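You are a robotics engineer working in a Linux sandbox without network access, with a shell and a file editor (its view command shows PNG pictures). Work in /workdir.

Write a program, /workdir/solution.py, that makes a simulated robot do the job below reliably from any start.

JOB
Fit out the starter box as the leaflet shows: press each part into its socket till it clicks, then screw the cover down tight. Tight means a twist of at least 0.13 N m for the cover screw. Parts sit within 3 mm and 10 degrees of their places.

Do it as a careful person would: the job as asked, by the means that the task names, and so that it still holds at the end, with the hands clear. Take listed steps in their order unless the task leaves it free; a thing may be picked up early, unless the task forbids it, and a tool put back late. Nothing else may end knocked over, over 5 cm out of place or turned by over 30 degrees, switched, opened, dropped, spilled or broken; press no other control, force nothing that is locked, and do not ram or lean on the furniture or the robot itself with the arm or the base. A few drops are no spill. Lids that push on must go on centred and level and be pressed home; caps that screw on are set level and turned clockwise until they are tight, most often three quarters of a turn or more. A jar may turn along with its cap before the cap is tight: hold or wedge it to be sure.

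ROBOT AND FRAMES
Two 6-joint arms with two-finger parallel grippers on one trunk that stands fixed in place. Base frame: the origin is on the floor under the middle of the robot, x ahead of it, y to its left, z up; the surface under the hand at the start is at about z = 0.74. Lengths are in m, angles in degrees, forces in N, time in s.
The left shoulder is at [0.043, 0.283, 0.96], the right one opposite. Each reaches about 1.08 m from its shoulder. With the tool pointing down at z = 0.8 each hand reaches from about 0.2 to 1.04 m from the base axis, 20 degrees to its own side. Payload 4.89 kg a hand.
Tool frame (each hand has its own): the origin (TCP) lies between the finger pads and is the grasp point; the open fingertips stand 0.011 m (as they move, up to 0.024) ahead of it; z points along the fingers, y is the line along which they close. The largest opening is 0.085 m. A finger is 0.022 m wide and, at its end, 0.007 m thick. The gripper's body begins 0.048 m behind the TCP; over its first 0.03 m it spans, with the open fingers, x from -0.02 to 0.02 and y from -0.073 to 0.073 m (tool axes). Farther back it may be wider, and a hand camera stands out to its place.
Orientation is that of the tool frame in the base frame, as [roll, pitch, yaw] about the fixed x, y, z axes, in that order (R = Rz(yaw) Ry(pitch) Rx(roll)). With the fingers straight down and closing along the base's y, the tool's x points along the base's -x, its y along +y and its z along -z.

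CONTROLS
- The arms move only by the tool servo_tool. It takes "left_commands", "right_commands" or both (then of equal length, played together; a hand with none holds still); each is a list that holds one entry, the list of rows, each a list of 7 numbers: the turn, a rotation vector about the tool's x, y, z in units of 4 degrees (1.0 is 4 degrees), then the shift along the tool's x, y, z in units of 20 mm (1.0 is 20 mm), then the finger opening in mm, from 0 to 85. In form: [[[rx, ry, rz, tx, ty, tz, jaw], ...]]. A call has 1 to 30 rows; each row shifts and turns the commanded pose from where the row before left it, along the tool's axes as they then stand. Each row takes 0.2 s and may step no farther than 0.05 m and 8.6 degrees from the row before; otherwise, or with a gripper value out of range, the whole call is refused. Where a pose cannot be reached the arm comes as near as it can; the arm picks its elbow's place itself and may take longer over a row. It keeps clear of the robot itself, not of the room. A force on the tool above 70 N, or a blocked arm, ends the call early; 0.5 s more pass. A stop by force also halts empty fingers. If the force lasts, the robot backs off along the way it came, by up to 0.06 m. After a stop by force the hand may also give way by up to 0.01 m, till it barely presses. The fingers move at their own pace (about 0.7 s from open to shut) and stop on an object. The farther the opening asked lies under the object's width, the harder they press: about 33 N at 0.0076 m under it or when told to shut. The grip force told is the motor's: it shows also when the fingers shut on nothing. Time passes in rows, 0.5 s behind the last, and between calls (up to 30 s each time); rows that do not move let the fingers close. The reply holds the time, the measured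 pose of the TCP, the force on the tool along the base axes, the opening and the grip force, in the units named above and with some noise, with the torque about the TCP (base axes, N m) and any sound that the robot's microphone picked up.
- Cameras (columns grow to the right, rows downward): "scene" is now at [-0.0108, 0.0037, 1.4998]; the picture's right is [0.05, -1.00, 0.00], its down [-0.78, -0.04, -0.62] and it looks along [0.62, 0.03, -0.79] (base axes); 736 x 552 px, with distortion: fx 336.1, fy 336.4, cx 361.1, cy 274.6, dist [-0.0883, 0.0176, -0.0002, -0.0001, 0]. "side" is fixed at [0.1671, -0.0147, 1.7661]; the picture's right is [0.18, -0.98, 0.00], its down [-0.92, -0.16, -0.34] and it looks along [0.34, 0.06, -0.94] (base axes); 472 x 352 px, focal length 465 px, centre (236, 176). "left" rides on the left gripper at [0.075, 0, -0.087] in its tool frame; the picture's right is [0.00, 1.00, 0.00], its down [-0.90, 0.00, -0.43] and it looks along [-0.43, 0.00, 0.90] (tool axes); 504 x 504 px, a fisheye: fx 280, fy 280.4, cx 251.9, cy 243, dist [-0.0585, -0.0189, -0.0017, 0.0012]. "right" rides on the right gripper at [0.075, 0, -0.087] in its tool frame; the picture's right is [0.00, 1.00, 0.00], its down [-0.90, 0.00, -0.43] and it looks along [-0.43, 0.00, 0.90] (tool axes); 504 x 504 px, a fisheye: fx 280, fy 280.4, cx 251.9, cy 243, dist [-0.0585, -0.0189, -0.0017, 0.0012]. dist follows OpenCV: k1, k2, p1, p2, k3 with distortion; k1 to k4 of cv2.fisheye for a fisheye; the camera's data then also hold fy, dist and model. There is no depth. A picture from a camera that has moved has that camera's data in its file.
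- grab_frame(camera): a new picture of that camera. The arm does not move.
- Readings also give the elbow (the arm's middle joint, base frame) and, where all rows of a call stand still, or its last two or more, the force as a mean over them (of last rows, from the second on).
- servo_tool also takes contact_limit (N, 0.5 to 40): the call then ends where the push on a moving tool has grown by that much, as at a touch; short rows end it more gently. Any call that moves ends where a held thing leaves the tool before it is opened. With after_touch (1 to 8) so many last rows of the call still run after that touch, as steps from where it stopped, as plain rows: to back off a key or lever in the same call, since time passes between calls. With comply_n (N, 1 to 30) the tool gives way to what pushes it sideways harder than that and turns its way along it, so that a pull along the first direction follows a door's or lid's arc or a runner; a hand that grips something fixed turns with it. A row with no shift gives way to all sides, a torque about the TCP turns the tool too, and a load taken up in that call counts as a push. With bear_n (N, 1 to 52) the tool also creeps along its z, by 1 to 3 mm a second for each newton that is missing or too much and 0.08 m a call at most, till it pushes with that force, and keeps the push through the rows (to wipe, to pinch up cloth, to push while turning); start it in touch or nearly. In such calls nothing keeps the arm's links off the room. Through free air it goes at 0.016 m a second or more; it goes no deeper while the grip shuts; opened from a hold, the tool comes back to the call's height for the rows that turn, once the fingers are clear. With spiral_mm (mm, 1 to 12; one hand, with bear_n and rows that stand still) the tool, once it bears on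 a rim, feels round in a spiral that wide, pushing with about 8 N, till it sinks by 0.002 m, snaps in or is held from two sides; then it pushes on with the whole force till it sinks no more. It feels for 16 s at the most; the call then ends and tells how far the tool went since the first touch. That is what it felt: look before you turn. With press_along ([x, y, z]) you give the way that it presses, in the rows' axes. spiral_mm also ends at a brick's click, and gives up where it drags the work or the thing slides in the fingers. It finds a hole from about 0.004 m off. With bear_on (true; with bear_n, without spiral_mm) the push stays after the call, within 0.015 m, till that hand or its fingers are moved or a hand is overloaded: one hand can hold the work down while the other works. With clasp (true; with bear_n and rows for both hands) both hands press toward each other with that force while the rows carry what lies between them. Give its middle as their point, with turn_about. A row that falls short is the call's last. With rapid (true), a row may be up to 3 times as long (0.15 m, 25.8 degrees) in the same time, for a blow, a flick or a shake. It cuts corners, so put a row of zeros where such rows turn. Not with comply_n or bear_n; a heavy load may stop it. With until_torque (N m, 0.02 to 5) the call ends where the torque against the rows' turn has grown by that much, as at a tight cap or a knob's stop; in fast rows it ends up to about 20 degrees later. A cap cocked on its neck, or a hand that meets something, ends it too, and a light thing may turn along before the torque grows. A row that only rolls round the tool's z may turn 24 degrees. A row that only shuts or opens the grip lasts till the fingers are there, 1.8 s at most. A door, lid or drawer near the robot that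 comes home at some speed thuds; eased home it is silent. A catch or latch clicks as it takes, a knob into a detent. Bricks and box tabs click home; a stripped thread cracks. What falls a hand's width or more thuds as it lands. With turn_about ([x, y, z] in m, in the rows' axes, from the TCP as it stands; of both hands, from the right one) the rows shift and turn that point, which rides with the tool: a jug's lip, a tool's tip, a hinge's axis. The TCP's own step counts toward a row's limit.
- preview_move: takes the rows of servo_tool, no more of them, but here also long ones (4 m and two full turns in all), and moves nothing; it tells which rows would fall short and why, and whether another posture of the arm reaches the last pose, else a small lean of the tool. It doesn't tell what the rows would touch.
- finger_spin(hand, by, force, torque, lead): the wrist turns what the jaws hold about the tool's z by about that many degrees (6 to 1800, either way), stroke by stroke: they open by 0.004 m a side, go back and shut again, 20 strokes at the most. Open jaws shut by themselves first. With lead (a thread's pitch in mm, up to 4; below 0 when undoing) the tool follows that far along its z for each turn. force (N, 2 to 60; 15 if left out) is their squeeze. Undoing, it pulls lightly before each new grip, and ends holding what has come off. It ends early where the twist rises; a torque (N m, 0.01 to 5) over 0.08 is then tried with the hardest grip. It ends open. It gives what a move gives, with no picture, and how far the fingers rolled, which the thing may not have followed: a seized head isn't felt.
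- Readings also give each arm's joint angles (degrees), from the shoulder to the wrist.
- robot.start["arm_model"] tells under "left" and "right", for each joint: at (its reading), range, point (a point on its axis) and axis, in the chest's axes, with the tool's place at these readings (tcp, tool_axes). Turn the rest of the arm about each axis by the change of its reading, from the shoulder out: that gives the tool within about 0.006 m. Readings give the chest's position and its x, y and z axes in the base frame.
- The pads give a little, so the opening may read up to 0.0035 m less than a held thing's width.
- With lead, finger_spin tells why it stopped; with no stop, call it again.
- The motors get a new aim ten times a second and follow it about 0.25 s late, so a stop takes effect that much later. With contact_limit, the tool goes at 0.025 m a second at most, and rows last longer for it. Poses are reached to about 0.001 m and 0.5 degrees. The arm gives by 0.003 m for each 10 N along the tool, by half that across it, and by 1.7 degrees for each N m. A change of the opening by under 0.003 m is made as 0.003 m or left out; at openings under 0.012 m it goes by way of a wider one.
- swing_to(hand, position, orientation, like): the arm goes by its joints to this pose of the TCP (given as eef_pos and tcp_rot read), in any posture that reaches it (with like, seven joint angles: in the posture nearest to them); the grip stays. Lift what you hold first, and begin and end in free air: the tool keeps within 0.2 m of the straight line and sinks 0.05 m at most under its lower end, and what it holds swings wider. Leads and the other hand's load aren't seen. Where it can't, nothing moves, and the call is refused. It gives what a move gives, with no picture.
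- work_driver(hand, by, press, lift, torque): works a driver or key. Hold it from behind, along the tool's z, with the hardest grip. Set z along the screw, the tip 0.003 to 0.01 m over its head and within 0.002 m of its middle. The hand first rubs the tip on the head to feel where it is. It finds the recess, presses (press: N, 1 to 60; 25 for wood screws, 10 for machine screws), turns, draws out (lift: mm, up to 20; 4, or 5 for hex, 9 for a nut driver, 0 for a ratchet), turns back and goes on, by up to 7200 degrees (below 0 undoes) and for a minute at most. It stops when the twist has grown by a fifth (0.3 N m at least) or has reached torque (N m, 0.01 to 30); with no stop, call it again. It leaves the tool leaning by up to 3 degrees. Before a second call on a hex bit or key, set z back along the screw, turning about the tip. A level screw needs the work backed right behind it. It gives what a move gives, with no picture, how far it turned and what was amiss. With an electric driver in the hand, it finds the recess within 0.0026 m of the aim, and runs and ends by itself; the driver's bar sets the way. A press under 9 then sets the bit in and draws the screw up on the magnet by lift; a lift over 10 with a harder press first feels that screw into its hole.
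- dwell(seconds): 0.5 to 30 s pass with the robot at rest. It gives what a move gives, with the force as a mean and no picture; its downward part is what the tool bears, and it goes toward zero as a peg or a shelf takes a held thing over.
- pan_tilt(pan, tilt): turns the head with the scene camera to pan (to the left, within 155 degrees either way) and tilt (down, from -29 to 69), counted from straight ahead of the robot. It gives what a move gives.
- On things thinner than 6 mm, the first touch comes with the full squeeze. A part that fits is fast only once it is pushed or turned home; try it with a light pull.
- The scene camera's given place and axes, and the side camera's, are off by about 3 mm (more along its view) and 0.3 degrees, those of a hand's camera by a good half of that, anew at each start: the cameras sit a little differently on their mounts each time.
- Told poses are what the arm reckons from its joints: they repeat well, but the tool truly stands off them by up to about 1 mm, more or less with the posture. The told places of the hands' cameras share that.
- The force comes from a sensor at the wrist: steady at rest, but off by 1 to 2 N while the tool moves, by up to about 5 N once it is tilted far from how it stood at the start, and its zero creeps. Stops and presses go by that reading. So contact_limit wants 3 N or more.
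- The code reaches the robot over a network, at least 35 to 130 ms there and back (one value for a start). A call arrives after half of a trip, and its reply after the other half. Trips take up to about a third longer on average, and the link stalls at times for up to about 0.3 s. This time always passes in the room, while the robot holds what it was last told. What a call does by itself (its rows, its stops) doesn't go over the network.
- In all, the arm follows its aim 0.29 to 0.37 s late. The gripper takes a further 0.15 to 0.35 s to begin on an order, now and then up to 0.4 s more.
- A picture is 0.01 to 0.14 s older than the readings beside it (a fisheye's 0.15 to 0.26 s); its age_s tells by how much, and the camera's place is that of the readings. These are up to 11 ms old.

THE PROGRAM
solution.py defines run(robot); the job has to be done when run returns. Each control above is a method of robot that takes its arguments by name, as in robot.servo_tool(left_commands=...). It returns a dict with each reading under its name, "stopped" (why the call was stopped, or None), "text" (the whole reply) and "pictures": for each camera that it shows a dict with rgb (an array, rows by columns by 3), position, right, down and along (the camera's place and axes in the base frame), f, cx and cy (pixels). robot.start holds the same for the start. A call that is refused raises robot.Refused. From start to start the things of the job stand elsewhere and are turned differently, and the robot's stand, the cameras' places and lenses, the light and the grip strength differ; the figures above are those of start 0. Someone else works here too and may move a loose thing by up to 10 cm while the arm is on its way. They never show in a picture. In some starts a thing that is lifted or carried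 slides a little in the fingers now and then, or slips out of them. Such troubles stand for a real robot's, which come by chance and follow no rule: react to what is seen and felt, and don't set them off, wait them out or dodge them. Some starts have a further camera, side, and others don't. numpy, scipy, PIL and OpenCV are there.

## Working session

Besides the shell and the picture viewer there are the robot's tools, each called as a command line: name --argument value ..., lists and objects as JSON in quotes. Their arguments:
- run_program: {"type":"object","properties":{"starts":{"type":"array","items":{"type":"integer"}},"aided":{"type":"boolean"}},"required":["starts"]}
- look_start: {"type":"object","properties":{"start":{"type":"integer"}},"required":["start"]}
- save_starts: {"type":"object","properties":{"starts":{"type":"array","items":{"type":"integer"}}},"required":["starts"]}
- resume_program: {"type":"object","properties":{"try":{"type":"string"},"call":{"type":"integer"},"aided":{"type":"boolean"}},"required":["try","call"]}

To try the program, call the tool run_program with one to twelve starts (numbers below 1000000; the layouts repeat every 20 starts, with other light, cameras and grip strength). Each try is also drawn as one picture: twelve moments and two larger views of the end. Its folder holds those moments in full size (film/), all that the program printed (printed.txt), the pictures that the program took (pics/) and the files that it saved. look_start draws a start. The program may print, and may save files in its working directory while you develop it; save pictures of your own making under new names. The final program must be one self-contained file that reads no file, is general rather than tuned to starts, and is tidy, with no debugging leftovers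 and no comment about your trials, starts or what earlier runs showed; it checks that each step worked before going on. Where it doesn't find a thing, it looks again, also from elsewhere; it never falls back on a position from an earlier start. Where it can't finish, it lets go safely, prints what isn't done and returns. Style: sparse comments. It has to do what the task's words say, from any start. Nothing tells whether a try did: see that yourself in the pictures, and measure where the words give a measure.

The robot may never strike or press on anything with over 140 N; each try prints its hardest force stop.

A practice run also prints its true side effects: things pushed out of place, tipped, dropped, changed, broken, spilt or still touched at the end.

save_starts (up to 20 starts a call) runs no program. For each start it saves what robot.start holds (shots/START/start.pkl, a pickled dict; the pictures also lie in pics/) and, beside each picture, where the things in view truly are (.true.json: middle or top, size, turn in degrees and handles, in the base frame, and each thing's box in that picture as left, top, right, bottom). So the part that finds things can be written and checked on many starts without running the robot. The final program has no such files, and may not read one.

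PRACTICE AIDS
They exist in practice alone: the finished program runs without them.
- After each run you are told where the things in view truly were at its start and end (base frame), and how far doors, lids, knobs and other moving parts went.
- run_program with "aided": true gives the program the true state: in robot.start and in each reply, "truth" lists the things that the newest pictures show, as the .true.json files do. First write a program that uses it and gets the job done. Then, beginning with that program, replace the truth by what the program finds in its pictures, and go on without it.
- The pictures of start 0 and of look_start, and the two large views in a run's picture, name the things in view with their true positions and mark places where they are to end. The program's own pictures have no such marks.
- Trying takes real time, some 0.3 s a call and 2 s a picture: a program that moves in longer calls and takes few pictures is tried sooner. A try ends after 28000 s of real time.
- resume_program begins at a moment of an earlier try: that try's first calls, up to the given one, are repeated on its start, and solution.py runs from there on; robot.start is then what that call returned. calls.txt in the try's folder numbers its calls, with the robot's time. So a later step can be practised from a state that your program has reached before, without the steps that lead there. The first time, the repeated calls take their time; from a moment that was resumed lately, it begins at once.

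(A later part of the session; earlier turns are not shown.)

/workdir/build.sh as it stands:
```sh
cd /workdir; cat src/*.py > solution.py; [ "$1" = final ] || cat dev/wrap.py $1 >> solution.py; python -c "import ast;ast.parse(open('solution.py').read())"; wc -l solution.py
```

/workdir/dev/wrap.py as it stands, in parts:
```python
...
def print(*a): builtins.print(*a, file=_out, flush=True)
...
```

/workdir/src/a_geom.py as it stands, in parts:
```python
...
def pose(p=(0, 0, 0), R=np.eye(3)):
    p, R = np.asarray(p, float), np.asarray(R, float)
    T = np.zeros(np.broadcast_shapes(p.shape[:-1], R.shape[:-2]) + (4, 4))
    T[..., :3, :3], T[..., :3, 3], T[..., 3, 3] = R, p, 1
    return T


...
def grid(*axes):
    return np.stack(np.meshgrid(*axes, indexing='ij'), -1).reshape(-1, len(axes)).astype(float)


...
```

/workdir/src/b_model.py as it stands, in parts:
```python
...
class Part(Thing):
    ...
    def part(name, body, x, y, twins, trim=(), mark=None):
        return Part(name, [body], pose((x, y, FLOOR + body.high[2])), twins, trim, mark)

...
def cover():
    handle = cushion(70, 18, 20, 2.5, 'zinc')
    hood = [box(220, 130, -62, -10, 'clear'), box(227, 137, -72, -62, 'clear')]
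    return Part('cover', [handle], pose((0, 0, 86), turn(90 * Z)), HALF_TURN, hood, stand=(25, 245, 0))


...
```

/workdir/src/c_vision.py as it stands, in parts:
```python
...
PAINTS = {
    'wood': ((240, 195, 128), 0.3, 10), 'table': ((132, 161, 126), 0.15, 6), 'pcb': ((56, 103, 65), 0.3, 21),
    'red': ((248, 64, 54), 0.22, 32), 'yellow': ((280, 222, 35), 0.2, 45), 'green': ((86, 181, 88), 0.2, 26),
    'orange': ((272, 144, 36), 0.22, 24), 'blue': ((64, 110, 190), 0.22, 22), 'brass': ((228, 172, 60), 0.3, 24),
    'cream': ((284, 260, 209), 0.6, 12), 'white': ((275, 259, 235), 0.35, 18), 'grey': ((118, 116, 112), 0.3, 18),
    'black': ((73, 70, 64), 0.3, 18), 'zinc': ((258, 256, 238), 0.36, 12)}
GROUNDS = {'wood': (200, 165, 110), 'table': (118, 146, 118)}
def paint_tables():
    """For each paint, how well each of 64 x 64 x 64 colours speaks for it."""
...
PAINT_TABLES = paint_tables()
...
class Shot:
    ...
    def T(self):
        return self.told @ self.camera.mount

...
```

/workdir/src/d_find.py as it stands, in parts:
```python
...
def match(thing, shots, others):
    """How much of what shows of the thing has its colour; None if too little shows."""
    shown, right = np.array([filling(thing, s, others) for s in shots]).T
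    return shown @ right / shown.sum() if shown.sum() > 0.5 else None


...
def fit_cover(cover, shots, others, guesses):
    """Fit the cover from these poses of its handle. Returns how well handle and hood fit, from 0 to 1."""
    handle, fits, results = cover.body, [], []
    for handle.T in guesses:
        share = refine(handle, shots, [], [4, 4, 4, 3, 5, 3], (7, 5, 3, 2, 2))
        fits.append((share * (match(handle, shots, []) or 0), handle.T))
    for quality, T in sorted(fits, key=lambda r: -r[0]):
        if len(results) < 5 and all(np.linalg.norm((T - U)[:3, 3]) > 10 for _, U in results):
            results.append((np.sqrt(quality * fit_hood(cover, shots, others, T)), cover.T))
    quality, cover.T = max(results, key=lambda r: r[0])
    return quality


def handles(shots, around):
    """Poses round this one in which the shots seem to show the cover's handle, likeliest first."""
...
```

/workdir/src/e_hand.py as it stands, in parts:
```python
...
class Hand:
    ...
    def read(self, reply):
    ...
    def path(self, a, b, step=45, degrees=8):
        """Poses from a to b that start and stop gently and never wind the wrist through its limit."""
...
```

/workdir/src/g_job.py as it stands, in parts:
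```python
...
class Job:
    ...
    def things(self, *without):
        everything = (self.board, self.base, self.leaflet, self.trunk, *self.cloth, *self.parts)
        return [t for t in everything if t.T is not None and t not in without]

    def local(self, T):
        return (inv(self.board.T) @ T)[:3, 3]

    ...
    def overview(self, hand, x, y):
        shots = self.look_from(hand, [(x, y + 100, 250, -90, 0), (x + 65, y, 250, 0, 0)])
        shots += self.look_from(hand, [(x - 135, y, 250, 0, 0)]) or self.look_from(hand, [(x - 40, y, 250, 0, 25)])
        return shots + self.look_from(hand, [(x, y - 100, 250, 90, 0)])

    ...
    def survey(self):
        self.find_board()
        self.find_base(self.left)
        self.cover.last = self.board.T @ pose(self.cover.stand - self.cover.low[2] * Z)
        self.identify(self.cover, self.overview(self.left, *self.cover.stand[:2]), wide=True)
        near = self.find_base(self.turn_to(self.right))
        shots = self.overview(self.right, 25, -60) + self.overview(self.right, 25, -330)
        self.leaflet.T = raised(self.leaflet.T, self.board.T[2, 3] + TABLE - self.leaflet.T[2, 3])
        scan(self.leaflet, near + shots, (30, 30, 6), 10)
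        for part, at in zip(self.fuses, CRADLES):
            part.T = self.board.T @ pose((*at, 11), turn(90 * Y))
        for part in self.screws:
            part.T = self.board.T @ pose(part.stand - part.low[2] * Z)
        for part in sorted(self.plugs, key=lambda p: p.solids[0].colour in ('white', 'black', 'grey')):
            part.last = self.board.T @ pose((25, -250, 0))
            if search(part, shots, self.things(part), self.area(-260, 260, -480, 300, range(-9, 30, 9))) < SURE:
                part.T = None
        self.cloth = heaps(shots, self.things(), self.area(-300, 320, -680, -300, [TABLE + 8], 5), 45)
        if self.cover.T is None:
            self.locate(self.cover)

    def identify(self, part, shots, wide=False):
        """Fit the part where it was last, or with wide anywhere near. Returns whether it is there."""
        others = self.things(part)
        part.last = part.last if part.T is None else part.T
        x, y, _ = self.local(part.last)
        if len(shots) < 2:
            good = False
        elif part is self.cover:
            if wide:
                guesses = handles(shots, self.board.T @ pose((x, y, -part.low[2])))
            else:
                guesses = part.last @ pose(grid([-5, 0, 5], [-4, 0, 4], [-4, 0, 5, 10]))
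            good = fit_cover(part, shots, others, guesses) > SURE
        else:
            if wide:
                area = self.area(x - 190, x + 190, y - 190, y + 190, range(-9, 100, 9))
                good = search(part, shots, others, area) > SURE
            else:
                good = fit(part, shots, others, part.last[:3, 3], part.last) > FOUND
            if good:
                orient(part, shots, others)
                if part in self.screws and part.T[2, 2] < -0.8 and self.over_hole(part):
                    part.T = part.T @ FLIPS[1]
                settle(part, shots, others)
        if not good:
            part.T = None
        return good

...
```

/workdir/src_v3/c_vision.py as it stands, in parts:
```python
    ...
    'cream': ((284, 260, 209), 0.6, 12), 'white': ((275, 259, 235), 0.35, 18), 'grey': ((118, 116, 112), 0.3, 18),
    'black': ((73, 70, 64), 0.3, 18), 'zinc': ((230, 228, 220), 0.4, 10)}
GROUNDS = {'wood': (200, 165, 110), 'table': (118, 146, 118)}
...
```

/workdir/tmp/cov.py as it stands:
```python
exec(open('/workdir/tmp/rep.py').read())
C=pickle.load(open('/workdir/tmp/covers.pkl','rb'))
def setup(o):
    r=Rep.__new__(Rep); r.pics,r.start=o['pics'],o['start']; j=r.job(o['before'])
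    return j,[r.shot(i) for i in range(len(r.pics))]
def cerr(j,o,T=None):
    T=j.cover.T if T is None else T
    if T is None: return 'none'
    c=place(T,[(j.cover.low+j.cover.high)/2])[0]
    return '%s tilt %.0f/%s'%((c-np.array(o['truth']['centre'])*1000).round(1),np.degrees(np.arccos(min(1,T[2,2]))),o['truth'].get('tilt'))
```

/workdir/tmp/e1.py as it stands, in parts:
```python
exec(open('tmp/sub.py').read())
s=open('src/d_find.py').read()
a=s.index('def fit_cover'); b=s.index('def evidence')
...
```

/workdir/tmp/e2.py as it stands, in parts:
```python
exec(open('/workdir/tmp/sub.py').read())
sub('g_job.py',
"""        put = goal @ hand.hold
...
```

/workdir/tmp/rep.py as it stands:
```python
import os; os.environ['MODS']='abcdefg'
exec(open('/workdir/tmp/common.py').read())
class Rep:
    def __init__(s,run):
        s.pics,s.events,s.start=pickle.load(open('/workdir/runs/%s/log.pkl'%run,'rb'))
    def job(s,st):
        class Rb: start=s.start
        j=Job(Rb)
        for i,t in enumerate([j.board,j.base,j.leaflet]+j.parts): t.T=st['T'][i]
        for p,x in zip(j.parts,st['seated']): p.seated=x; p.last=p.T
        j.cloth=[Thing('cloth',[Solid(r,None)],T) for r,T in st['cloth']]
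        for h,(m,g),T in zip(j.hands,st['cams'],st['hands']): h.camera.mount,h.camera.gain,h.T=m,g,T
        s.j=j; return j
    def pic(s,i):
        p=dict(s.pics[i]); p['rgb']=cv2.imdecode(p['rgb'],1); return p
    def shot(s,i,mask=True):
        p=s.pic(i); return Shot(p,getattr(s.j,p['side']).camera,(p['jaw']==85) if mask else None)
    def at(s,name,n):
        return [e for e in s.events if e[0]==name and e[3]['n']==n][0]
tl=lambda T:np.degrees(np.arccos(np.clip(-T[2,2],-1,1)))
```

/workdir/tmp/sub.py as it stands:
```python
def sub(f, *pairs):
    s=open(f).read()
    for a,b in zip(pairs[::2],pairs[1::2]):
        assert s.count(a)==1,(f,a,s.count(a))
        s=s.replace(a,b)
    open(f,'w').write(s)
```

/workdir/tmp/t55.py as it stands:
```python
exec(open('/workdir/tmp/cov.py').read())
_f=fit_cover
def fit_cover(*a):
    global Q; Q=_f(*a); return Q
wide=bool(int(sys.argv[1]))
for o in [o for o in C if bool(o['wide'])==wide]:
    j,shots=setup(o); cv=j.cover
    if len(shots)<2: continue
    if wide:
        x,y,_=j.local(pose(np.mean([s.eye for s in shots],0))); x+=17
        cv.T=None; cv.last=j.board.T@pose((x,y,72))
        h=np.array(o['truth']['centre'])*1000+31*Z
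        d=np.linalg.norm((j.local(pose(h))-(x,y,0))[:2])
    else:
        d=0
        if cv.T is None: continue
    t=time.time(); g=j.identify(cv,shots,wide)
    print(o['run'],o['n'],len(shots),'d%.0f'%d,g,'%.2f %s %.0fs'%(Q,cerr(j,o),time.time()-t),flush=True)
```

```bash
cd /workdir && grep -n -A2 "False" runs/01[3-6]*/log.txt runs/02[128]*/log.txt runs/033_start{29,30,35}/log.txt | grep -v cover | grep identify | cut -c1-170 | head -70; tail -n +6 tmp/t55w.txt
```

```text
runs/013_start1/log.txt:33:  t413 #42 identify green jumper n4 False q0.00 ev0.00 none (1s)
runs/013_start1/log.txt-34-  t427 #45 identify green jumper n3 True q0.61 ev0.00 [-174.9 -157.1   -8. ] up[-1.  0.  0.] err[-0.5  0.  -1.2] tilt 90/90 (0s)
runs/013_start1/log.txt-35-  t447 #49 identify green jumper n4 True q0.72 ev1.30 [-174.6 -157.3   -7. ] up[1. 0. 0.] err[-0.3 -0.2 -0.3] tilt 90/90 (1s)
runs/013_start2/log.txt:160:  t1995 #169 identify screw n4 False q0.08 ev0.00 none (5s)
runs/013_start2/log.txt-161-  t2024 #173 identify screw n4 True q0.66 ev0.00 [ -47.7 -154.6   22.2] up[-0.  0.  1.] err[-0.  -0.7 -0.9] tilt 0/0 (1s)
runs/013_start2/log.txt:162:  t2024 #173 identify screw n0 False q0.00 ev0.00 none (0s)
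runs/013_start2/log.txt-163-  t2046 #177 identify screw n4 True q0.67 ev0.00 [ -48.  -154.2   22.5] up[-0. -0.  1.] err[-0.3 -0.3 -0.5] tilt 0/0 (1s)
runs/013_start2/log.txt:164:  t2046 #177 identify screw n0 False q0.00 ev0.00 none (0s)
runs/013_start2/log.txt-165-  t2068 #181 identify screw n4 True q0.64 ev0.00 [ -48.2 -154.3   22.4] up[-0.  0.  1.] err[-0.5 -0.4 -0.6] tilt 0/0 (1s)
runs/013_start2/log.txt:166:  t2068 #181 identify screw n0 False q0.00 ev0.00 none (0s)
runs/013_start2/log.txt-167-  t2090 #185 identify screw n4 True q0.67 ev0.00 [ -48.2 -154.3   22.4] up[-0.  0.  1.] err[-0.5 -0.4 -0.7] tilt 0/0 (1s)
runs/013_start2/log.txt:168:  t2090 #185 identify screw n0 False q0.00 ev0.00 none (0s)
runs/013_start2/log.txt-170-  t2112 #189 identify screw n4 True q0.62 ev0.00 [ -48.  -154.2   22.5] up[-0.  0.  1.] err[-0.3 -0.3 -0.6] tilt 0/0 (1s)
runs/013_start2/log.txt:171:  t2112 #189 identify screw n0 False q0.00 ev0.00 none (0s)
runs/013_start2/log.txt-172-  t2134 #193 identify screw n4 True q0.68 ev0.00 [ -48.  -154.1   22. ] up[ 0. -0.  1.] err[-0.3 -0.2 -1.1] tilt 0/0 (1s)
runs/013_start2/log.txt:173:  t2134 #193 identify screw n0 False q0.00 ev0.00 none (0s)
runs/013_start2/log.txt-174-  t2156 #197 identify screw n4 True q0.62 ev0.00 [ -48.3 -154.3   22.3] up[0. 0. 1.] err[-0.6 -0.4 -0.7] tilt 0/0 (1s)
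runs/013_start2/log.txt:175:  t2156 #197 identify screw n0 False q0.00 ev0.00 none (0s)
runs/013_start2/log.txt-176-  t2178 #201 identify screw n4 True q0.65 ev0.00 [ -48.  -154.4   22.4] up[ 0. -0.  1.] err[-0.4 -0.5 -0.7] tilt 0/0 (0s)
runs/013_start2/log.txt:177:  t2178 #201 identify screw n0 False q0.00 ev0.00 none (0s)
runs/013_start2/log.txt-179-  t2200 #205 identify screw n4 True q0.67 ev0.00 [ -48.1 -154.3   22.4] up[0. 0. 1.] err[-0.4 -0.5 -0.6] tilt 0/0 (1s)
runs/013_start2/log.txt:180:  t2200 #205 identify screw n0 False q0.00 ev0.00 none (0s)
runs/013_start2/log.txt-181-  t2221 #209 identify screw n4 True q0.65 ev0.00 [ -48.2 -154.4   22.7] up[0. 0. 1.] err[-0.6 -0.5 -0.3] tilt 0/0 (1s)
runs/013_start2/log.txt:182:  t2221 #209 identify screw n0 False q0.00 ev0.00 none (0s)
runs/013_start2/log.txt-183-  t2243 #213 identify screw n4 True q0.61 ev0.00 [ -48.  -154.3   22.1] up[0. 0. 1.] err[-0.3 -0.4 -0.9] tilt 0/0 (0s)
runs/013_start2/log.txt:184:  t2243 #213 identify screw n0 False q0.00 ev0.00 none (0s)
runs/013_start2/log.txt-185-  t2265 #217 identify screw n4 True q0.62 ev0.00 [ -48.2 -154.3   22.3] up[0. 0. 1.] err[-0.5 -0.4 -0.8] tilt 0/0 (1s)
runs/013_start2/log.txt:186:  t2265 #217 identify screw n0 False q0.00 ev0.00 none (0s)
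runs/013_start2/log.txt-188-  t2287 #221 identify screw n4 True q0.67 ev0.00 [ -48.3 -154.2   22.2] up[0. 0. 1.] err[-0.6 -0.3 -0.8] tilt 0/0 (1s)
runs/013_start2/log.txt:189:  t2287 #221 identify screw n0 False q0.00 ev0.00 none (0s)
runs/013_start2/log.txt-190-  t2309 #225 identify screw n4 True q0.66 ev0.00 [ -48.1 -154.    22.5] up[-0.  0.  1.] err[-0.4 -0.1 -0.5] tilt 0/0 (0s)
runs/013_start2/log.txt:191:  t2309 #225 identify screw n0 False q0.00 ev0.00 none (0s)
runs/013_start2/log.txt-192-  t2331 #229 identify screw n4 True q0.64 ev0.00 [ -48.1 -154.2   22.3] up[ 0. -0.  1.] err[-0.4 -0.4 -0.7] tilt 0/0 (1s)
runs/013_start2/log.txt:193:  t2331 #229 identify screw n0 False q0.00 ev0.00 none (0s)
runs/013_start2/log.txt-194-  t2352 #233 identify screw n4 True q0.65 ev0.00 [ -48.2 -154.3   22.5] up[-0.  0.  1.] err[-0.5 -0.4 -0.5] tilt 0/0 (1s)
runs/013_start2/log.txt:195:  t2352 #233 identify screw n0 False q0.00 ev0.00 none (0s)
runs/013_start2/log.txt-197-  t2374 #237 identify screw n4 True q0.62 ev0.00 [ -48.1 -154.4   22.3] up[0. 0. 1.] err[-0.4 -0.6 -0.8] tilt 0/0 (1s)
runs/013_start2/log.txt:198:  t2374 #237 identify screw n0 False q0.00 ev0.00 none (0s)
runs/013_start2/log.txt-199-  t2396 #241 identify screw n4 True q0.65 ev0.00 [ -48.2 -154.    22.2] up[-0.  0.  1.] err[-0.5 -0.1 -0.8] tilt 0/0 (1s)
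runs/013_start2/log.txt:200:  t2396 #241 identify screw n0 False q0.00 ev0.00 none (0s)
runs/013_start2/log.txt-201-  t2418 #245 identify screw n4 True q0.72 ev0.00 [ -48.1 -154.2   22.2] up[-0.  0.  1.] err[-0.4 -0.4 -0.8] tilt 0/0 (1s)
runs/013_start2/log.txt:202:  t2418 #245 identify screw n0 False q0.00 ev0.00 none (0s)
runs/013_start2/log.txt-203-  t2440 #249 identify screw n4 True q0.65 ev0.00 [ -48.3 -154.4   22.7] up[0. 0. 1.] err[-0.6 -0.5 -0.4] tilt 0/0 (1s)
runs/013_start2/log.txt:204:  t2440 #249 identify screw n0 False q0.00 ev0.00 none (0s)
runs/013_start2/log.txt-206-  t2462 #253 identify screw n4 True q0.64 ev0.00 [ -48.1 -154.3   22.5] up[0. 0. 1.] err[-0.5 -0.4 -0.6] tilt 0/0 (1s)
runs/013_start2/log.txt:207:  t2462 #253 identify screw n0 False q0.00 ev0.00 none (0s)
runs/013_start2/log.txt-208-  t2484 #257 identify screw n4 True q0.64 ev0.00 [ -48.3 -154.2   22.5] up[0. 0. 1.] err[-0.6 -0.4 -0.6] tilt 0/0 (1s)
runs/013_start2/log.txt:209:  t2484 #257 identify screw n0 False q0.00 ev0.00 none (0s)
runs/013_start2/log.txt-210-  t2506 #261 identify screw n4 True q0.66 ev0.00 [ -48.1 -154.4   22.1] up[0. 0. 1.] err[-0.4 -0.5 -0.9] tilt 0/0 (1s)
runs/013_start2/log.txt:211:  t2506 #261 identify screw n0 False q0.00 ev0.00 none (0s)
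runs/013_start2/log.txt-212-  t2528 #265 identify screw n4 True q0.63 ev0.00 [ -48.1 -154.1   22.2] up[0. 0. 1.] err[-0.4 -0.2 -0.8] tilt 0/0 (1s)
runs/013_start2/log.txt:213:  t2528 #265 identify screw n0 False q0.00 ev0.00 none (0s)
runs/013_start2/log.txt-215-  t2550 #269 identify screw n4 True q0.63 ev0.00 [ -48.2 -154.3   22.5] up[0. 0. 1.] err[-0.5 -0.4 -0.5] tilt 0/0 (1s)
runs/013_start2/log.txt:216:  t2550 #269 identify screw n0 False q0.00 ev0.00 none (0s)
runs/013_start2/log.txt-217-  t2572 #273 identify screw n4 True q0.64 ev0.00 [ -48.2 -154.2   22.4] up[-0.  0.  1.] err[-0.5 -0.4 -0.7] tilt 0/0 (1s)
runs/013_start2/log.txt:218:  t2572 #273 identify screw n0 False q0.00 ev0.00 none (0s)
runs/013_start2/log.txt-219-  t2594 #277 identify screw n4 True q0.66 ev0.00 [ -48.2 -154.3   22.1] up[ 0. -0.  1.] err[-0.5 -0.4 -0.9] tilt 0/0 (1s)
runs/013_start2/log.txt:220:  t2594 #277 identify screw n0 False q0.00 ev0.00 none (0s)
runs/013_start2/log.txt-221-  t2616 #281 identify screw n4 True q0.69 ev0.00 [ -48.2 -154.3   22.5] up[0. 0. 1.] err[-0.5 -0.4 -0.6] tilt 0/0 (1s)
runs/013_start2/log.txt:222:  t2616 #281 identify screw n0 False q0.00 ev0.00 none (0s)
runs/013_start2/log.txt-224-  t2638 #285 identify screw n4 True q0.65 ev0.00 [ -48.1 -154.2   22. ] up[ 0. -0.  1.] err[-0.4 -0.3 -1.1] tilt 0/0 (1s)
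runs/013_start2/log.txt:225:  t2638 #285 identify screw n0 False q0.00 ev0.00 none (0s)
runs/013_start2/log.txt-226-  t2660 #289 identify screw n4 True q0.63 ev0.00 [ -48.2 -154.3   22.4] up[-0.  0.  1.] err[-0.5 -0.4 -0.7] tilt 0/0 (1s)
runs/013_start2/log.txt:227:  t2660 #289 identify screw n0 False q0.00 ev0.00 none (0s)
runs/013_start2/log.txt-228-  t2682 #293 identify screw n4 True q0.62 ev0.00 [ -48.1 -154.3   22.6] up[ 0. -0.  1.] err[-0.4 -0.5 -0.4] tilt 0/0 (1s)
runs/013_start2/log.txt:229:  t2682 #293 identify screw n0 False q0.00 ev0.00 none (0s)
runs/013_start2/log.txt-230-  t2703 #297 identify screw n4 True q0.63 ev0.00 [ -48.4 -154.1   22.7] up[ 0. -0.  1.] err[-0.7 -0.3 -0.4] tilt 0/0 (0s)
runs/013_start2/log.txt:231:  t2703 #297 identify screw n0 False q0.00 ev0.00 none (0s)
runs/013_start3/log.txt:77:  t853 #89 identify air switch n4 False q0.03 ev0.00 none (1s)
runs/013_start3/log.txt-78-  t876 #93 identify air switch n4 True q0.63 ev1.21 [  89.5 -224.1   13.1] up[-0.  0.  1.] err[-0.4  0.8 -0.7] tilt 0/0 (5s)
014_start4 150 4 d9 True 0.57 [-0.1 -0.  -1.2] tilt 0/0 22s
```

```bash
sleep 578
```

```text
(no output)
```

```bash
sleep 578
```

```text
(no output)
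```

```bash
while pgrep -f t55.py >/dev/null; do sleep 5; done; tail -n +7 /workdir/tmp/t55w.txt | awk '{print}' | cut -c1-80
```

```text
014_start5 8 4 d2 True 0.56 [-0.2  0.6 -2.2] tilt 0/0 20s
014_start6 8 4 d2 True 0.34 [10.2 -0.4 -2. ] tilt 0/0 20s
014_start7 8 4 d2 True 0.52 [ 0.1  0.5 -1.1] tilt 0/0 21s
014_start8 8 4 d3 True 0.56 [-0.5  0.3 -1.9] tilt 0/0 19s
014_start8 145 4 d2 True 0.49 [-0.4  0.4 -1. ] tilt 0/0 21s
014_start8 149 4 d65 True 0.51 [-0.9  0.3 -0.7] tilt 0/0 21s
014_start8 153 4 d332 False 0.14 none 19s
014_start8 156 3 d146 True 0.33 [-8.3 -2.2 28.3] tilt 4/0 16s
014_start8 158 2 d399 False 0.12 none 9s
014_start8 162 4 d246 False 0.21 none 19s
014_start8 165 3 d240 True 0.35 [279.1 199.5  11. ] tilt 11/0 15s
014_start8 169 4 d65 True 0.51 [-1.   0.4 -0.8] tilt 0/0 21s
014_start8 173 4 d331 False 0.10 none 20s
014_start8 176 3 d145 True 0.42 [-1.2  1.2 14.7] tilt 4/0 18s
014_start8 184 4 d2 False 0.22 none 23s
014_start8 188 4 d65 True 0.52 [-1.1  0.3 -0.7] tilt 0/0 22s
014_start9 8 4 d2 True 0.54 [ 0.5  0.7 -1.7] tilt 0/0 21s
015_start11 8 4 d1 True 0.55 [ 0.3  0.1 -1.5] tilt 1/0 21s
015_start12 8 4 d2 False 0.27 none 21s
015_start13 8 4 d2 True 0.35 [-0.   0.8  0.9] tilt 0/0 21s
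015_start15 8 4 d1 True 0.52 [ 0.5  0.3 -2. ] tilt 0/0 19s
015_start16 8 4 d2 True 0.52 [ 0.1  1.3 -1.5] tilt 0/0 20s
016_start10 8 4 d1 True 0.57 [-0.   0.  -1.9] tilt 0/0 21s
016_start13 8 4 d2 True 0.36 [0.3 0.8 0.4] tilt 0/0 21s
016_start14 8 4 d2 True 0.37 [-0.7  1.6  2.9] tilt 4/0 21s
016_start15 8 4 d1 True 0.53 [ 0.4  0.3 -1.8] tilt 1/0 21s
016_start17 8 4 d1 True 0.59 [ 0.2  0.7 -1.1] tilt 0/0 21s
021_start0 8 4 d41 True 0.58 [-0.1  0.2 -1.7] tilt 0/0 21s
021_start14 8 4 d2 True 0.56 [ 0.1 -0.4 -0.7] tilt 0/0 22s
021_start17 8 4 d1 True 0.55 [ 0.4  0.7 -1.3] tilt 1/0 21s
021_start18 8 4 d12 True 0.32 [-0.5 -0.1  0.9] tilt 0/0 21s
021_start19 8 4 d1 True 0.57 [-0.3  0.8 -1. ] tilt 0/0 22s
022_start1 8 4 d2 True 0.50 [-0.2  0.9 -2.1] tilt 0/0 20s
022_start13 8 4 d1 True 0.57 [-0.4 -0.3 -1.9] tilt 0/0 20s
022_start2 8 4 d1 True 0.54 [ 0.2  0.6 -1.4] tilt 0/0 20s
022_start3 8 4 d1 True 0.57 [-0.4  0.4 -2.2] tilt 0/0 19s
022_start7 8 4 d1 True 0.59 [ 0.2  0.4 -1.4] tilt 1/0 19s
028_start23 8 4 d1 True 0.51 [-0.1  0.2 -1.6] tilt 0/0 20s
028_start24 8 4 d1 True 0.61 [ 1.   0.6 -0.6] tilt 1/0 20s
028_start25 8 4 d2 True 0.61 [-0.7 -0.2 -1.9] tilt 0/0 21s
028_start26 8 4 d2 True 0.58 [ 0.3  0.3 -1.6] tilt 0/0 20s
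028_start28 8 4 d1 True 0.35 [11.2  0.4 -1.9] tilt 0/0 19s
029_start24 9 4 d9 True 0.52 [ 1.2  0.5 -0.1] tilt 13/14 21s
030_start24 9 4 d30 True 0.54 [ 1.1 -0.   0. ] tilt 12/12 21s
030_start24 13 4 d148 False 0.18 none 21s
030_start24 17 4 d418 False 0.17 none 20s
030_start24 21 4 d217 False 0.24 none 21s
030_start24 25 4 d446 False 0.10 none 20s
030_start24 29 4 d161 False 0.22 none 21s
030_start24 33 4 d226 False 0.18 none 22s
030_start24 37 4 d30 True 0.55 [ 1.2 -0.1 -0.2] tilt 12/12 23s
030_start24 41 4 d148 False 0.19 none 23s
030_start24 45 4 d418 False 0.15 none 22s
030_start24 49 4 d217 False 0.24 none 22s
030_start24 53 4 d446 False 0.09 none 20s
030_start24 57 4 d161 False 0.19 none 22s
030_start24 61 4 d226 False 0.17 none 23s
030_start24 197 4 d161 False 0.22 none 22s
030_start24 249 4 d161 False 0.22 none 21s
030_start24 357 4 d161 False 0.21 none 21s
031_start24 9 4 d50 True 0.55 [ 0.9 -0.1  0.3] tilt 10/10 23s
033_start29 8 4 d3 True 0.55 [-0.8 -0.3 -1.8] tilt 0/0 21s
033_start30 8 4 d2 True 0.56 [ 0.3  1.1 -0.8] tilt 0/0 21s
033_start31 8 4 d1 True 0.54 [ 0.5  0.3 -1.5] tilt 0/0 21s
033_start31 154 4 d1 True 0.51 [ 0.6  0.5 -1.7] tilt 0/0 22s
033_start31 158 4 d304 False 0.19 none 22s
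033_start31 162 4 d574 False 0.09 none 21s
033_start31 165 3 d342 False 0.25 none 17s
033_start31 170 4 d2 True 0.47 [ 0.6  0.6 -1.5] tilt 0/0 22s
033_start31 175 4 d107 True 0.50 [ 1.   0.6 -0.6] tilt 0/0 19s
033_start32 8 4 d1 True 0.58 [ 0.2  0.4 -1.4] tilt 1/0 20s
033_start35 8 4 d46 True 0.59 [ 0.3  0.2 -1.7] tilt 0/0 20s
```

```bash
cd /workdir && cat > tmp/t60.py <<'E'
exec(open('/workdir/tmp/cov.py').read())
PAINTS['zinc']=eval(sys.argv[1]); PAINT_TABLES=paint_tables()
S=[('014_start6',8),('014_start8',156),('014_start8',176),('014_start8',184),('015_start12',8),('021_start18',8),('028_start28',8),('030_start24',9),('030_start24',37),('033_start31',8),('033_start31',154),('033_start31',170),('033_start31',175)]
for o in [o for o in C if (o['run'],o['n']) in S]:
    j,shots=setup(o); cv=j.cover; others=j.things(cv)
    x,y,_=j.local(pose(np.mean([s.eye for s in shots],0))); x+=17
    t=time.time(); P=handles(shots,j.board.T@pose((x,y,72)))
    q=fit_cover(cv,shots,others,P); a='%.2f %s'%(q,cerr(j,o))
    q=fit_cover(cv,shots,others,cv.T@pose(grid([-5,0,5],[-10,-4,0,4,10],[-10,-4,0,5,10])))
    print(o['run'],o['n'],a,'| %.2f %s %.0fs'%(q,cerr(j,o),time.time()-t),flush=True)
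E
(OMP_NUM_THREADS=1 python tmp/t60.py "(230,228,220),.4,10" > tmp/A.txt &); OMP_NUM_THREADS=1 python tmp/t60.py "(244,242,228),.45,12" > tmp/B.txt; sleep 15; cat tmp/A.txt; echo; cat tmp/B.txt
```

```text
014_start6 8 0.54 [-0.4 -0.3 -2. ] tilt 0/0 | 0.54 [-0.4 -0.4 -2. ] tilt 0/0 26s
014_start8 156 0.51 [-0.8  1.2  0.2] tilt 1/0 | 0.48 [-0.5  1.4  1.3] tilt 3/0 23s
014_start8 176 0.31 [-21.9  21.3  29.9] tilt 19/0 | 0.37 [-2.5 12.5 43.9] tilt 41/0 21s
014_start8 184 0.50 [-0.4  0.6 -0.9] tilt 0/0 | 0.50 [-0.4  0.6 -0.9] tilt 0/0 30s
015_start12 8 0.55 [-0.1  1.  -1.5] tilt 0/0 | 0.55 [-0.2  1.  -1.5] tilt 0/0 24s
021_start18 8 0.50 [ 0.2  0.6 -1.6] tilt 0/0 | 0.51 [ 0.1  0.5 -1.6] tilt 0/0 26s
028_start28 8 0.57 [-0.1  0.4 -1.9] tilt 0/0 | 0.57 [-0.1  0.4 -1.9] tilt 0/0 27s
030_start24 9 0.53 [ 1.1 -0.1 -0.2] tilt 12/12 | 0.55 [ 1.1 -0.   0.1] tilt 12/12 30s
030_start24 37 0.57 [ 1.2 -0.1 -0.2] tilt 12/12 | 0.57 [ 1.2 -0.1 -0.2] tilt 12/12 29s
033_start31 8 0.40 [ 0.5  0.3 -1.5] tilt 0/0 | 0.40 [ 0.5  0.3 -1.5] tilt 0/0 25s
033_start31 154 0.37 [ 0.6  0.5 -1.7] tilt 0/0 | 0.37 [ 0.6  0.5 -1.8] tilt 0/0 29s
033_start31 170 0.33 [ 0.6  0.6 -1.5] tilt 0/0 | 0.36 [ 0.6  0.6 -1.5] tilt 0/0 26s
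033_start31 175 0.36 [ 1.   0.6 -0.7] tilt 0/0 | 0.36 [ 1.   0.6 -0.7] tilt 0/0 28s

014_start6 8 0.30 [100.6  30.2 -20.6] tilt 1/0 | 0.30 [100.6  30.2 -20.5] tilt 1/0 28s
014_start8 156 0.44 [-1.   1.6 13.5] tilt 5/0 | 0.43 [-1.   1.  13.3] tilt 5/0 23s
014_start8 176 0.44 [-1.2  0.8 14.7] tilt 4/0 | 0.45 [-0.   1.   0.4] tilt 2/0 22s
014_start8 184 0.47 [-0.4  0.6 -0.9] tilt 0/0 | 0.47 [-0.4  0.6 -0.9] tilt 0/0 28s
015_start12 8 0.28 [  8.1  60.4 -38.9] tilt 5/0 | 0.28 [  2.   60.1 -38.8] tilt 5/0 27s
021_start18 8 0.49 [ 0.2  0.6 -1.6] tilt 0/0 | 0.50 [ 0.1  0.5 -1.6] tilt 0/0 28s
028_start28 8 0.56 [-0.1  0.4 -1.9] tilt 0/0 | 0.56 [-0.1  0.4 -1.9] tilt 0/0 27s
030_start24 9 0.55 [ 1.1 -0.   0. ] tilt 12/12 | 0.55 [ 1.1 -0.   0. ] tilt 12/12 31s
030_start24 37 0.56 [ 1.2 -0.1 -0.2] tilt 12/12 | 0.56 [ 1.2 -0.1 -0.2] tilt 12/12 28s
033_start31 8 0.51 [ 0.5  0.3 -1.5] tilt 0/0 | 0.51 [ 0.5  0.3 -1.5] tilt 0/0 25s
033_start31 154 0.48 [ 0.6  0.5 -1.7] tilt 0/0 | 0.48 [ 0.6  0.5 -1.8] tilt 0/0 29s
033_start31 170 0.44 [ 0.6  0.6 -1.5] tilt 0/0 | 0.48 [ 0.6  0.6 -1.5] tilt 0/0 27s
033_start31 175 0.46 [ 1.   0.6 -0.7] tilt 0/0 | 0.47 [ 1.   0.6 -0.7] tilt 0/0 25s
```

```bash
cd /workdir/src && python - <<'E'
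import sys; sys.path.insert(0,'../tmp')
from sub import sub
sub('c_vision.py',"'zinc': ((258, 256, 238), 0.36, 12)","'zinc': ((230, 228, 220), 0.4, 10)")
sub('d_find.py',"fits.append((share * (match(handle, shots, []) or 0), handle.T))","fits.append((share * np.sqrt(match(handle, shots, []) or 0), handle.T))")
sub('g_job.py','''            if wide:
                guesses = handles(shots, self.board.T @ pose((x, y, -part.low[2])))
            else:
                guesses = part.last @ pose(grid([-5, 0, 5], [-4, 0, 4], [-4, 0, 5, 10]))
''','''            guesses = part.last @ pose(grid([-5, 0, 5], [-4, 0, 4], [-4, 0, 5, 10]))
            if wide:
                guesses = [*guesses, *handles(shots, self.board.T @ pose((x, y, -part.low[2])))]
''')
E
cd .. && sed -i 's/^for o in \[o for o in C if bool(o\[.wide.\])==wide\]:/for o in [o for o in C if bool(o["wide"])==wide][int(sys.argv[2])::2]:/; s/cv.last=j.board.T@pose((x,y,72))/cv.last=j.board.T@pose((x,y,0))/' tmp/t55.py && grep -n "for o in\|cv.last" tmp/t55.py && (OMP_NUM_THREADS=1 python tmp/t55.py 1 0 > tmp/A.txt 2>&1 &) ; (OMP_NUM_THREADS=1 python tmp/t55.py 1 1 > tmp/B.txt 2>&1 &); sleep 570
```

```text
6:for o in [o for o in C if bool(o["wide"])==wide][int(sys.argv[2])::2]:
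11:        cv.T=None; cv.last=j.board.T@pose((x,y,0))
```

```bash
cd /workdir; while pgrep -f t55.py >/dev/null; do sleep 5; done; sort tmp/A.txt tmp/B.txt | cut -c1-80
```

```text
013_start0 8 4 d15 True 0.57 [-0.2 -0.3 -1.6] tilt 0/0 19s
013_start1 8 4 d2 True 0.56 [-0.1  0.9 -2.4] tilt 0/0 20s
013_start2 8 4 d1 True 0.57 [ 0.3  0.6 -1.4] tilt 0/0 20s
013_start3 8 4 d1 True 0.56 [-0.3  0.3 -2.1] tilt 0/0 20s
014_start4 150 4 d9 True 0.60 [-0.1 -0.  -1.2] tilt 0/0 22s
014_start4 8 4 d1 True 0.61 [ 0.   0.1 -1.8] tilt 0/0 20s
014_start5 8 4 d2 True 0.57 [-0.2  0.6 -2.1] tilt 0/0 20s
014_start6 8 4 d2 True 0.55 [-0.4 -0.3 -2. ] tilt 0/0 20s
014_start7 8 4 d2 True 0.51 [ 0.1  0.5 -1.1] tilt 0/0 21s
014_start8 145 4 d2 True 0.55 [-0.4  0.4 -1. ] tilt 0/0 22s
014_start8 149 4 d65 True 0.58 [-0.9  0.3 -0.7] tilt 0/0 21s
014_start8 153 4 d332 False 0.17 none 22s
014_start8 156 3 d146 True 0.50 [0.  1.4 0.2] tilt 2/0 17s
014_start8 158 2 d399 False 0.19 none 12s
014_start8 162 4 d246 False 0.23 none 22s
014_start8 165 3 d240 True 0.33 [241.  119.1  23.2] tilt 20/0 17s
014_start8 169 4 d65 True 0.58 [-1.   0.4 -0.8] tilt 0/0 24s
014_start8 173 4 d331 False 0.15 none 22s
014_start8 176 3 d145 True 0.35 [-11.1   4.7   6.4] tilt 12/0 16s
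014_start8 184 4 d2 True 0.52 [-0.4  0.6 -0.9] tilt 0/0 23s
014_start8 188 4 d65 True 0.57 [-1.1  0.3 -0.7] tilt 0/0 22s
014_start8 8 4 d3 True 0.58 [-0.5  0.3 -1.9] tilt 0/0 22s
014_start9 8 4 d2 True 0.56 [ 0.5  0.7 -1.7] tilt 0/0 22s
015_start11 8 4 d1 True 0.55 [ 0.3  0.1 -1.5] tilt 1/0 20s
015_start12 8 4 d2 True 0.55 [-0.2  1.  -1.5] tilt 0/0 21s
015_start13 8 4 d2 True 0.35 [0.3 0.8 0.5] tilt 0/0 22s
015_start15 8 4 d1 True 0.52 [ 0.5  0.3 -2. ] tilt 0/0 21s
015_start16 8 4 d2 True 0.54 [ 0.1  1.3 -1.4] tilt 0/0 21s
016_start10 8 4 d1 True 0.59 [-0.   0.  -1.9] tilt 0/0 21s
016_start13 8 4 d2 True 0.36 [0.2 0.9 0.4] tilt 0/0 20s
016_start14 8 4 d2 True 0.39 [-0.6 -1.5  3.8] tilt 3/0 21s
016_start15 8 4 d1 True 0.53 [ 0.4  0.3 -1.8] tilt 1/0 20s
016_start17 8 4 d1 True 0.60 [ 0.2  0.7 -1.1] tilt 0/0 20s
021_start0 8 4 d41 True 0.60 [-0.1  0.2 -1.7] tilt 0/0 20s
021_start14 8 4 d2 True 0.59 [ 0.1 -0.4 -0.7] tilt 0/0 21s
021_start17 8 4 d1 True 0.54 [ 0.4  0.6 -1.2] tilt 1/0 23s
021_start18 8 4 d12 True 0.50 [ 0.2  0.6 -1.5] tilt 0/0 22s
021_start19 8 4 d1 True 0.61 [-0.3  0.8 -1. ] tilt 0/0 19s
022_start1 8 4 d2 True 0.53 [-0.2  0.9 -2.1] tilt 0/0 22s
022_start13 8 4 d1 True 0.56 [-0.4 -0.3 -1.9] tilt 0/0 19s
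022_start2 8 4 d1 True 0.55 [ 0.2  0.6 -1.3] tilt 0/0 21s
022_start3 8 4 d1 True 0.59 [-0.4  0.4 -2.2] tilt 0/0 19s
022_start7 8 4 d1 True 0.58 [ 0.2  0.4 -1.4] tilt 1/0 20s
028_start23 8 4 d1 True 0.52 [-0.1  0.2 -1.6] tilt 0/0 19s
028_start24 8 4 d1 True 0.62 [ 1.   0.6 -0.6] tilt 1/0 21s
028_start25 8 4 d2 True 0.62 [-0.7 -0.2 -1.9] tilt 0/0 22s
028_start26 8 4 d2 True 0.60 [ 0.3  0.3 -1.6] tilt 0/0 21s
028_start28 8 4 d1 True 0.57 [-0.1  0.4 -1.9] tilt 0/0 22s
029_start24 9 4 d9 True 0.54 [ 1.2  0.5 -0.1] tilt 13/14 24s
030_start24 13 4 d148 False 0.23 none 22s
030_start24 17 4 d418 False 0.15 none 20s
030_start24 197 4 d161 False 0.23 none 23s
030_start24 21 4 d217 False 0.28 none 23s
030_start24 249 4 d161 False 0.24 none 21s
030_start24 25 4 d446 False 0.11 none 19s
030_start24 29 4 d161 False 0.21 none 23s
030_start24 33 4 d226 False 0.19 none 23s
030_start24 357 4 d161 False 0.23 none 22s
030_start24 37 4 d30 True 0.57 [ 1.2 -0.1 -0.2] tilt 12/12 24s
030_start24 41 4 d148 False 0.20 none 25s
030_start24 45 4 d418 False 0.13 none 22s
030_start24 49 4 d217 False 0.29 none 23s
030_start24 53 4 d446 False 0.16 none 23s
030_start24 57 4 d161 False 0.22 none 24s
030_start24 61 4 d226 False 0.20 none 23s
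030_start24 9 4 d30 True 0.51 [ 1.1 -0.1 -0.3] tilt 11/12 24s
031_start24 9 4 d50 True 0.56 [ 0.9 -0.1  0.3] tilt 10/10 22s
033_start29 8 4 d3 True 0.56 [-0.8 -0.4 -1.8] tilt 0/0 21s
033_start30 8 4 d2 True 0.56 [ 0.2  1.1 -0.8] tilt 0/0 22s
033_start31 154 4 d1 True 0.45 [ 0.6  0.5 -1.7] tilt 0/0 24s
033_start31 158 4 d304 False 0.21 none 23s
033_start31 162 4 d574 False 0.12 none 23s
033_start31 165 3 d342 False 0.20 none 18s
033_start31 170 4 d2 True 0.41 [ 0.6  0.6 -1.5] tilt 0/0 24s
033_start31 175 4 d107 True 0.44 [ 1.   0.6 -0.8] tilt 0/0 22s
033_start31 8 4 d1 False 0.27 none 22s
033_start32 8 4 d1 True 0.59 [ 0.2  0.4 -1.4] tilt 1/0 24s
033_start35 8 4 d46 True 0.62 [ 0.3  0.2 -1.8] tilt 0/0 23s
```

```bash
cd /workdir/src && python - <<'E'
import sys; sys.path.insert(0,'../tmp')
from sub import sub
sub('d_find.py',"len(results) < 5 and","len(results) < 10 and")
sub('g_job.py','''            guesses = part.last @ pose(grid([-5, 0, 5], [-4, 0, 4], [-4, 0, 5, 10]))
            if wide:
                guesses = [*guesses, *handles(shots, self.board.T @ pose((x, y, -part.low[2])))]
''','''            if wide:
                guesses = handles(shots, self.board.T @ pose((x, y, -part.low[2])))
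            else:
                guesses = part.last @ pose(grid([-5, 0, 5], [-4, 0, 4], [-4, 0, 5, 10]))
''',"self.overview(self.left, *self.cover.stand[:2]), wide=True)","self.overview(self.left, *self.cover.stand[:2]))")
E
cd .. && cat > tmp/t61.py <<'E'
exec(open('/workdir/tmp/cov.py').read())
_f=fit_cover
def fit_cover(*a):
    global Q; Q=_f(*a); return Q
for o in [o for o in C if o['n']==8 and o['wide']]:
    j,shots=setup(o); cv=j.cover
    cv.T=None; cv.last=j.board.T@pose((25,245,72))
    t=time.time(); g=j.identify(cv,shots)
    print(o['run'],g,'%.2f %s %.0fs'%(Q,cerr(j,o),time.time()-t),flush=True)
    if o['run']=='033_start31':
        for k in range(3):
            cv.T=None; cv.last=j.board.T@pose((25,245,0)); g=j.identify(cv,shots,True); print('   wide',g,'%.2f %s'%(Q,cerr(j,o)))
E
python tmp/t61.py
```

```text
013_start0 False 0.30 none 6s
013_start1 True 0.56 [-0.1  0.9 -2.4] tilt 0/0 3s
013_start2 True 0.58 [ 0.3  0.6 -1.4] tilt 0/0 3s
013_start3 True 0.56 [-0.3  0.3 -2.1] tilt 0/0 2s
014_start4 True 0.61 [ 0.   0.1 -1.8] tilt 0/0 2s
014_start5 True 0.58 [-0.2  0.6 -2.1] tilt 0/0 2s
014_start6 True 0.55 [-0.4 -0.4 -2.1] tilt 0/0 3s
014_start7 True 0.51 [ 0.1  0.5 -1.1] tilt 0/0 3s
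014_start8 True 0.58 [-0.5  0.3 -1.9] tilt 0/0 3s
014_start9 True 0.56 [ 0.5  0.7 -1.7] tilt 0/0 3s
015_start11 True 0.55 [ 0.3  0.1 -1.5] tilt 1/0 3s
015_start12 True 0.56 [-0.2  1.  -1.5] tilt 0/0 3s
015_start13 True 0.32 [-1.6  3.8  6.8] tilt 2/0 2s
015_start15 True 0.53 [ 0.5  0.3 -2. ] tilt 0/0 3s
015_start16 True 0.55 [ 0.1  1.3 -1.4] tilt 0/0 2s
016_start10 True 0.59 [-0.   0.  -1.9] tilt 0/0 3s
016_start13 True 0.36 [0.3 0.9 0.4] tilt 0/0 3s
016_start14 True 0.39 [1.4 0.2 2.1] tilt 1/0 3s
016_start15 True 0.53 [ 0.4  0.3 -1.8] tilt 1/0 3s
016_start17 True 0.60 [ 0.2  0.7 -1.1] tilt 0/0 3s
021_start0 False 0.18 none 4s
021_start14 True 0.59 [ 0.1 -0.4 -0.7] tilt 0/0 3s
021_start17 True 0.56 [ 0.4  0.7 -1.3] tilt 1/0 2s
021_start18 True 0.51 [ 0.1  0.4 -1.5] tilt 0/0 7s
021_start19 True 0.62 [-0.3  0.7 -1. ] tilt 0/0 3s
022_start1 True 0.53 [-0.2  0.9 -2.1] tilt 0/0 2s
022_start13 True 0.57 [-0.4 -0.3 -1.9] tilt 0/0 3s
022_start2 True 0.55 [ 0.2  0.6 -1.3] tilt 0/0 2s
022_start3 True 0.59 [-0.4  0.3 -2.2] tilt 0/0 2s
022_start7 True 0.58 [ 0.2  0.4 -1.4] tilt 1/0 3s
028_start23 True 0.52 [-0.1  0.2 -1.6] tilt 0/0 2s
028_start24 True 0.62 [ 1.   0.6 -0.6] tilt 1/0 3s
028_start25 True 0.62 [-0.7 -0.2 -1.9] tilt 0/0 3s
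028_start26 True 0.61 [ 0.3  0.3 -1.6] tilt 0/0 3s
028_start28 True 0.58 [-0.1  0.4 -1.9] tilt 0/0 2s
033_start29 True 0.57 [-0.8 -0.4 -1.8] tilt 0/0 3s
033_start30 True 0.59 [ 0.3  1.1 -0.8] tilt 0/0 3s
033_start31 True 0.49 [ 0.5  0.3 -1.5] tilt 0/0 3s
   wide True 0.49 [ 0.5  0.3 -1.5] tilt 0/0
   wide True 0.48 [ 0.5  0.3 -1.5] tilt 0/0
   wide True 0.48 [ 0.5  0.3 -1.5] tilt 0/0
033_start32 True 0.60 [ 0.2  0.4 -1.4] tilt 1/0 3s
033_start35 False 0.17 none 5s
```

```bash
cd /workdir && bash build.sh
```

```text
1699 solution.py
```

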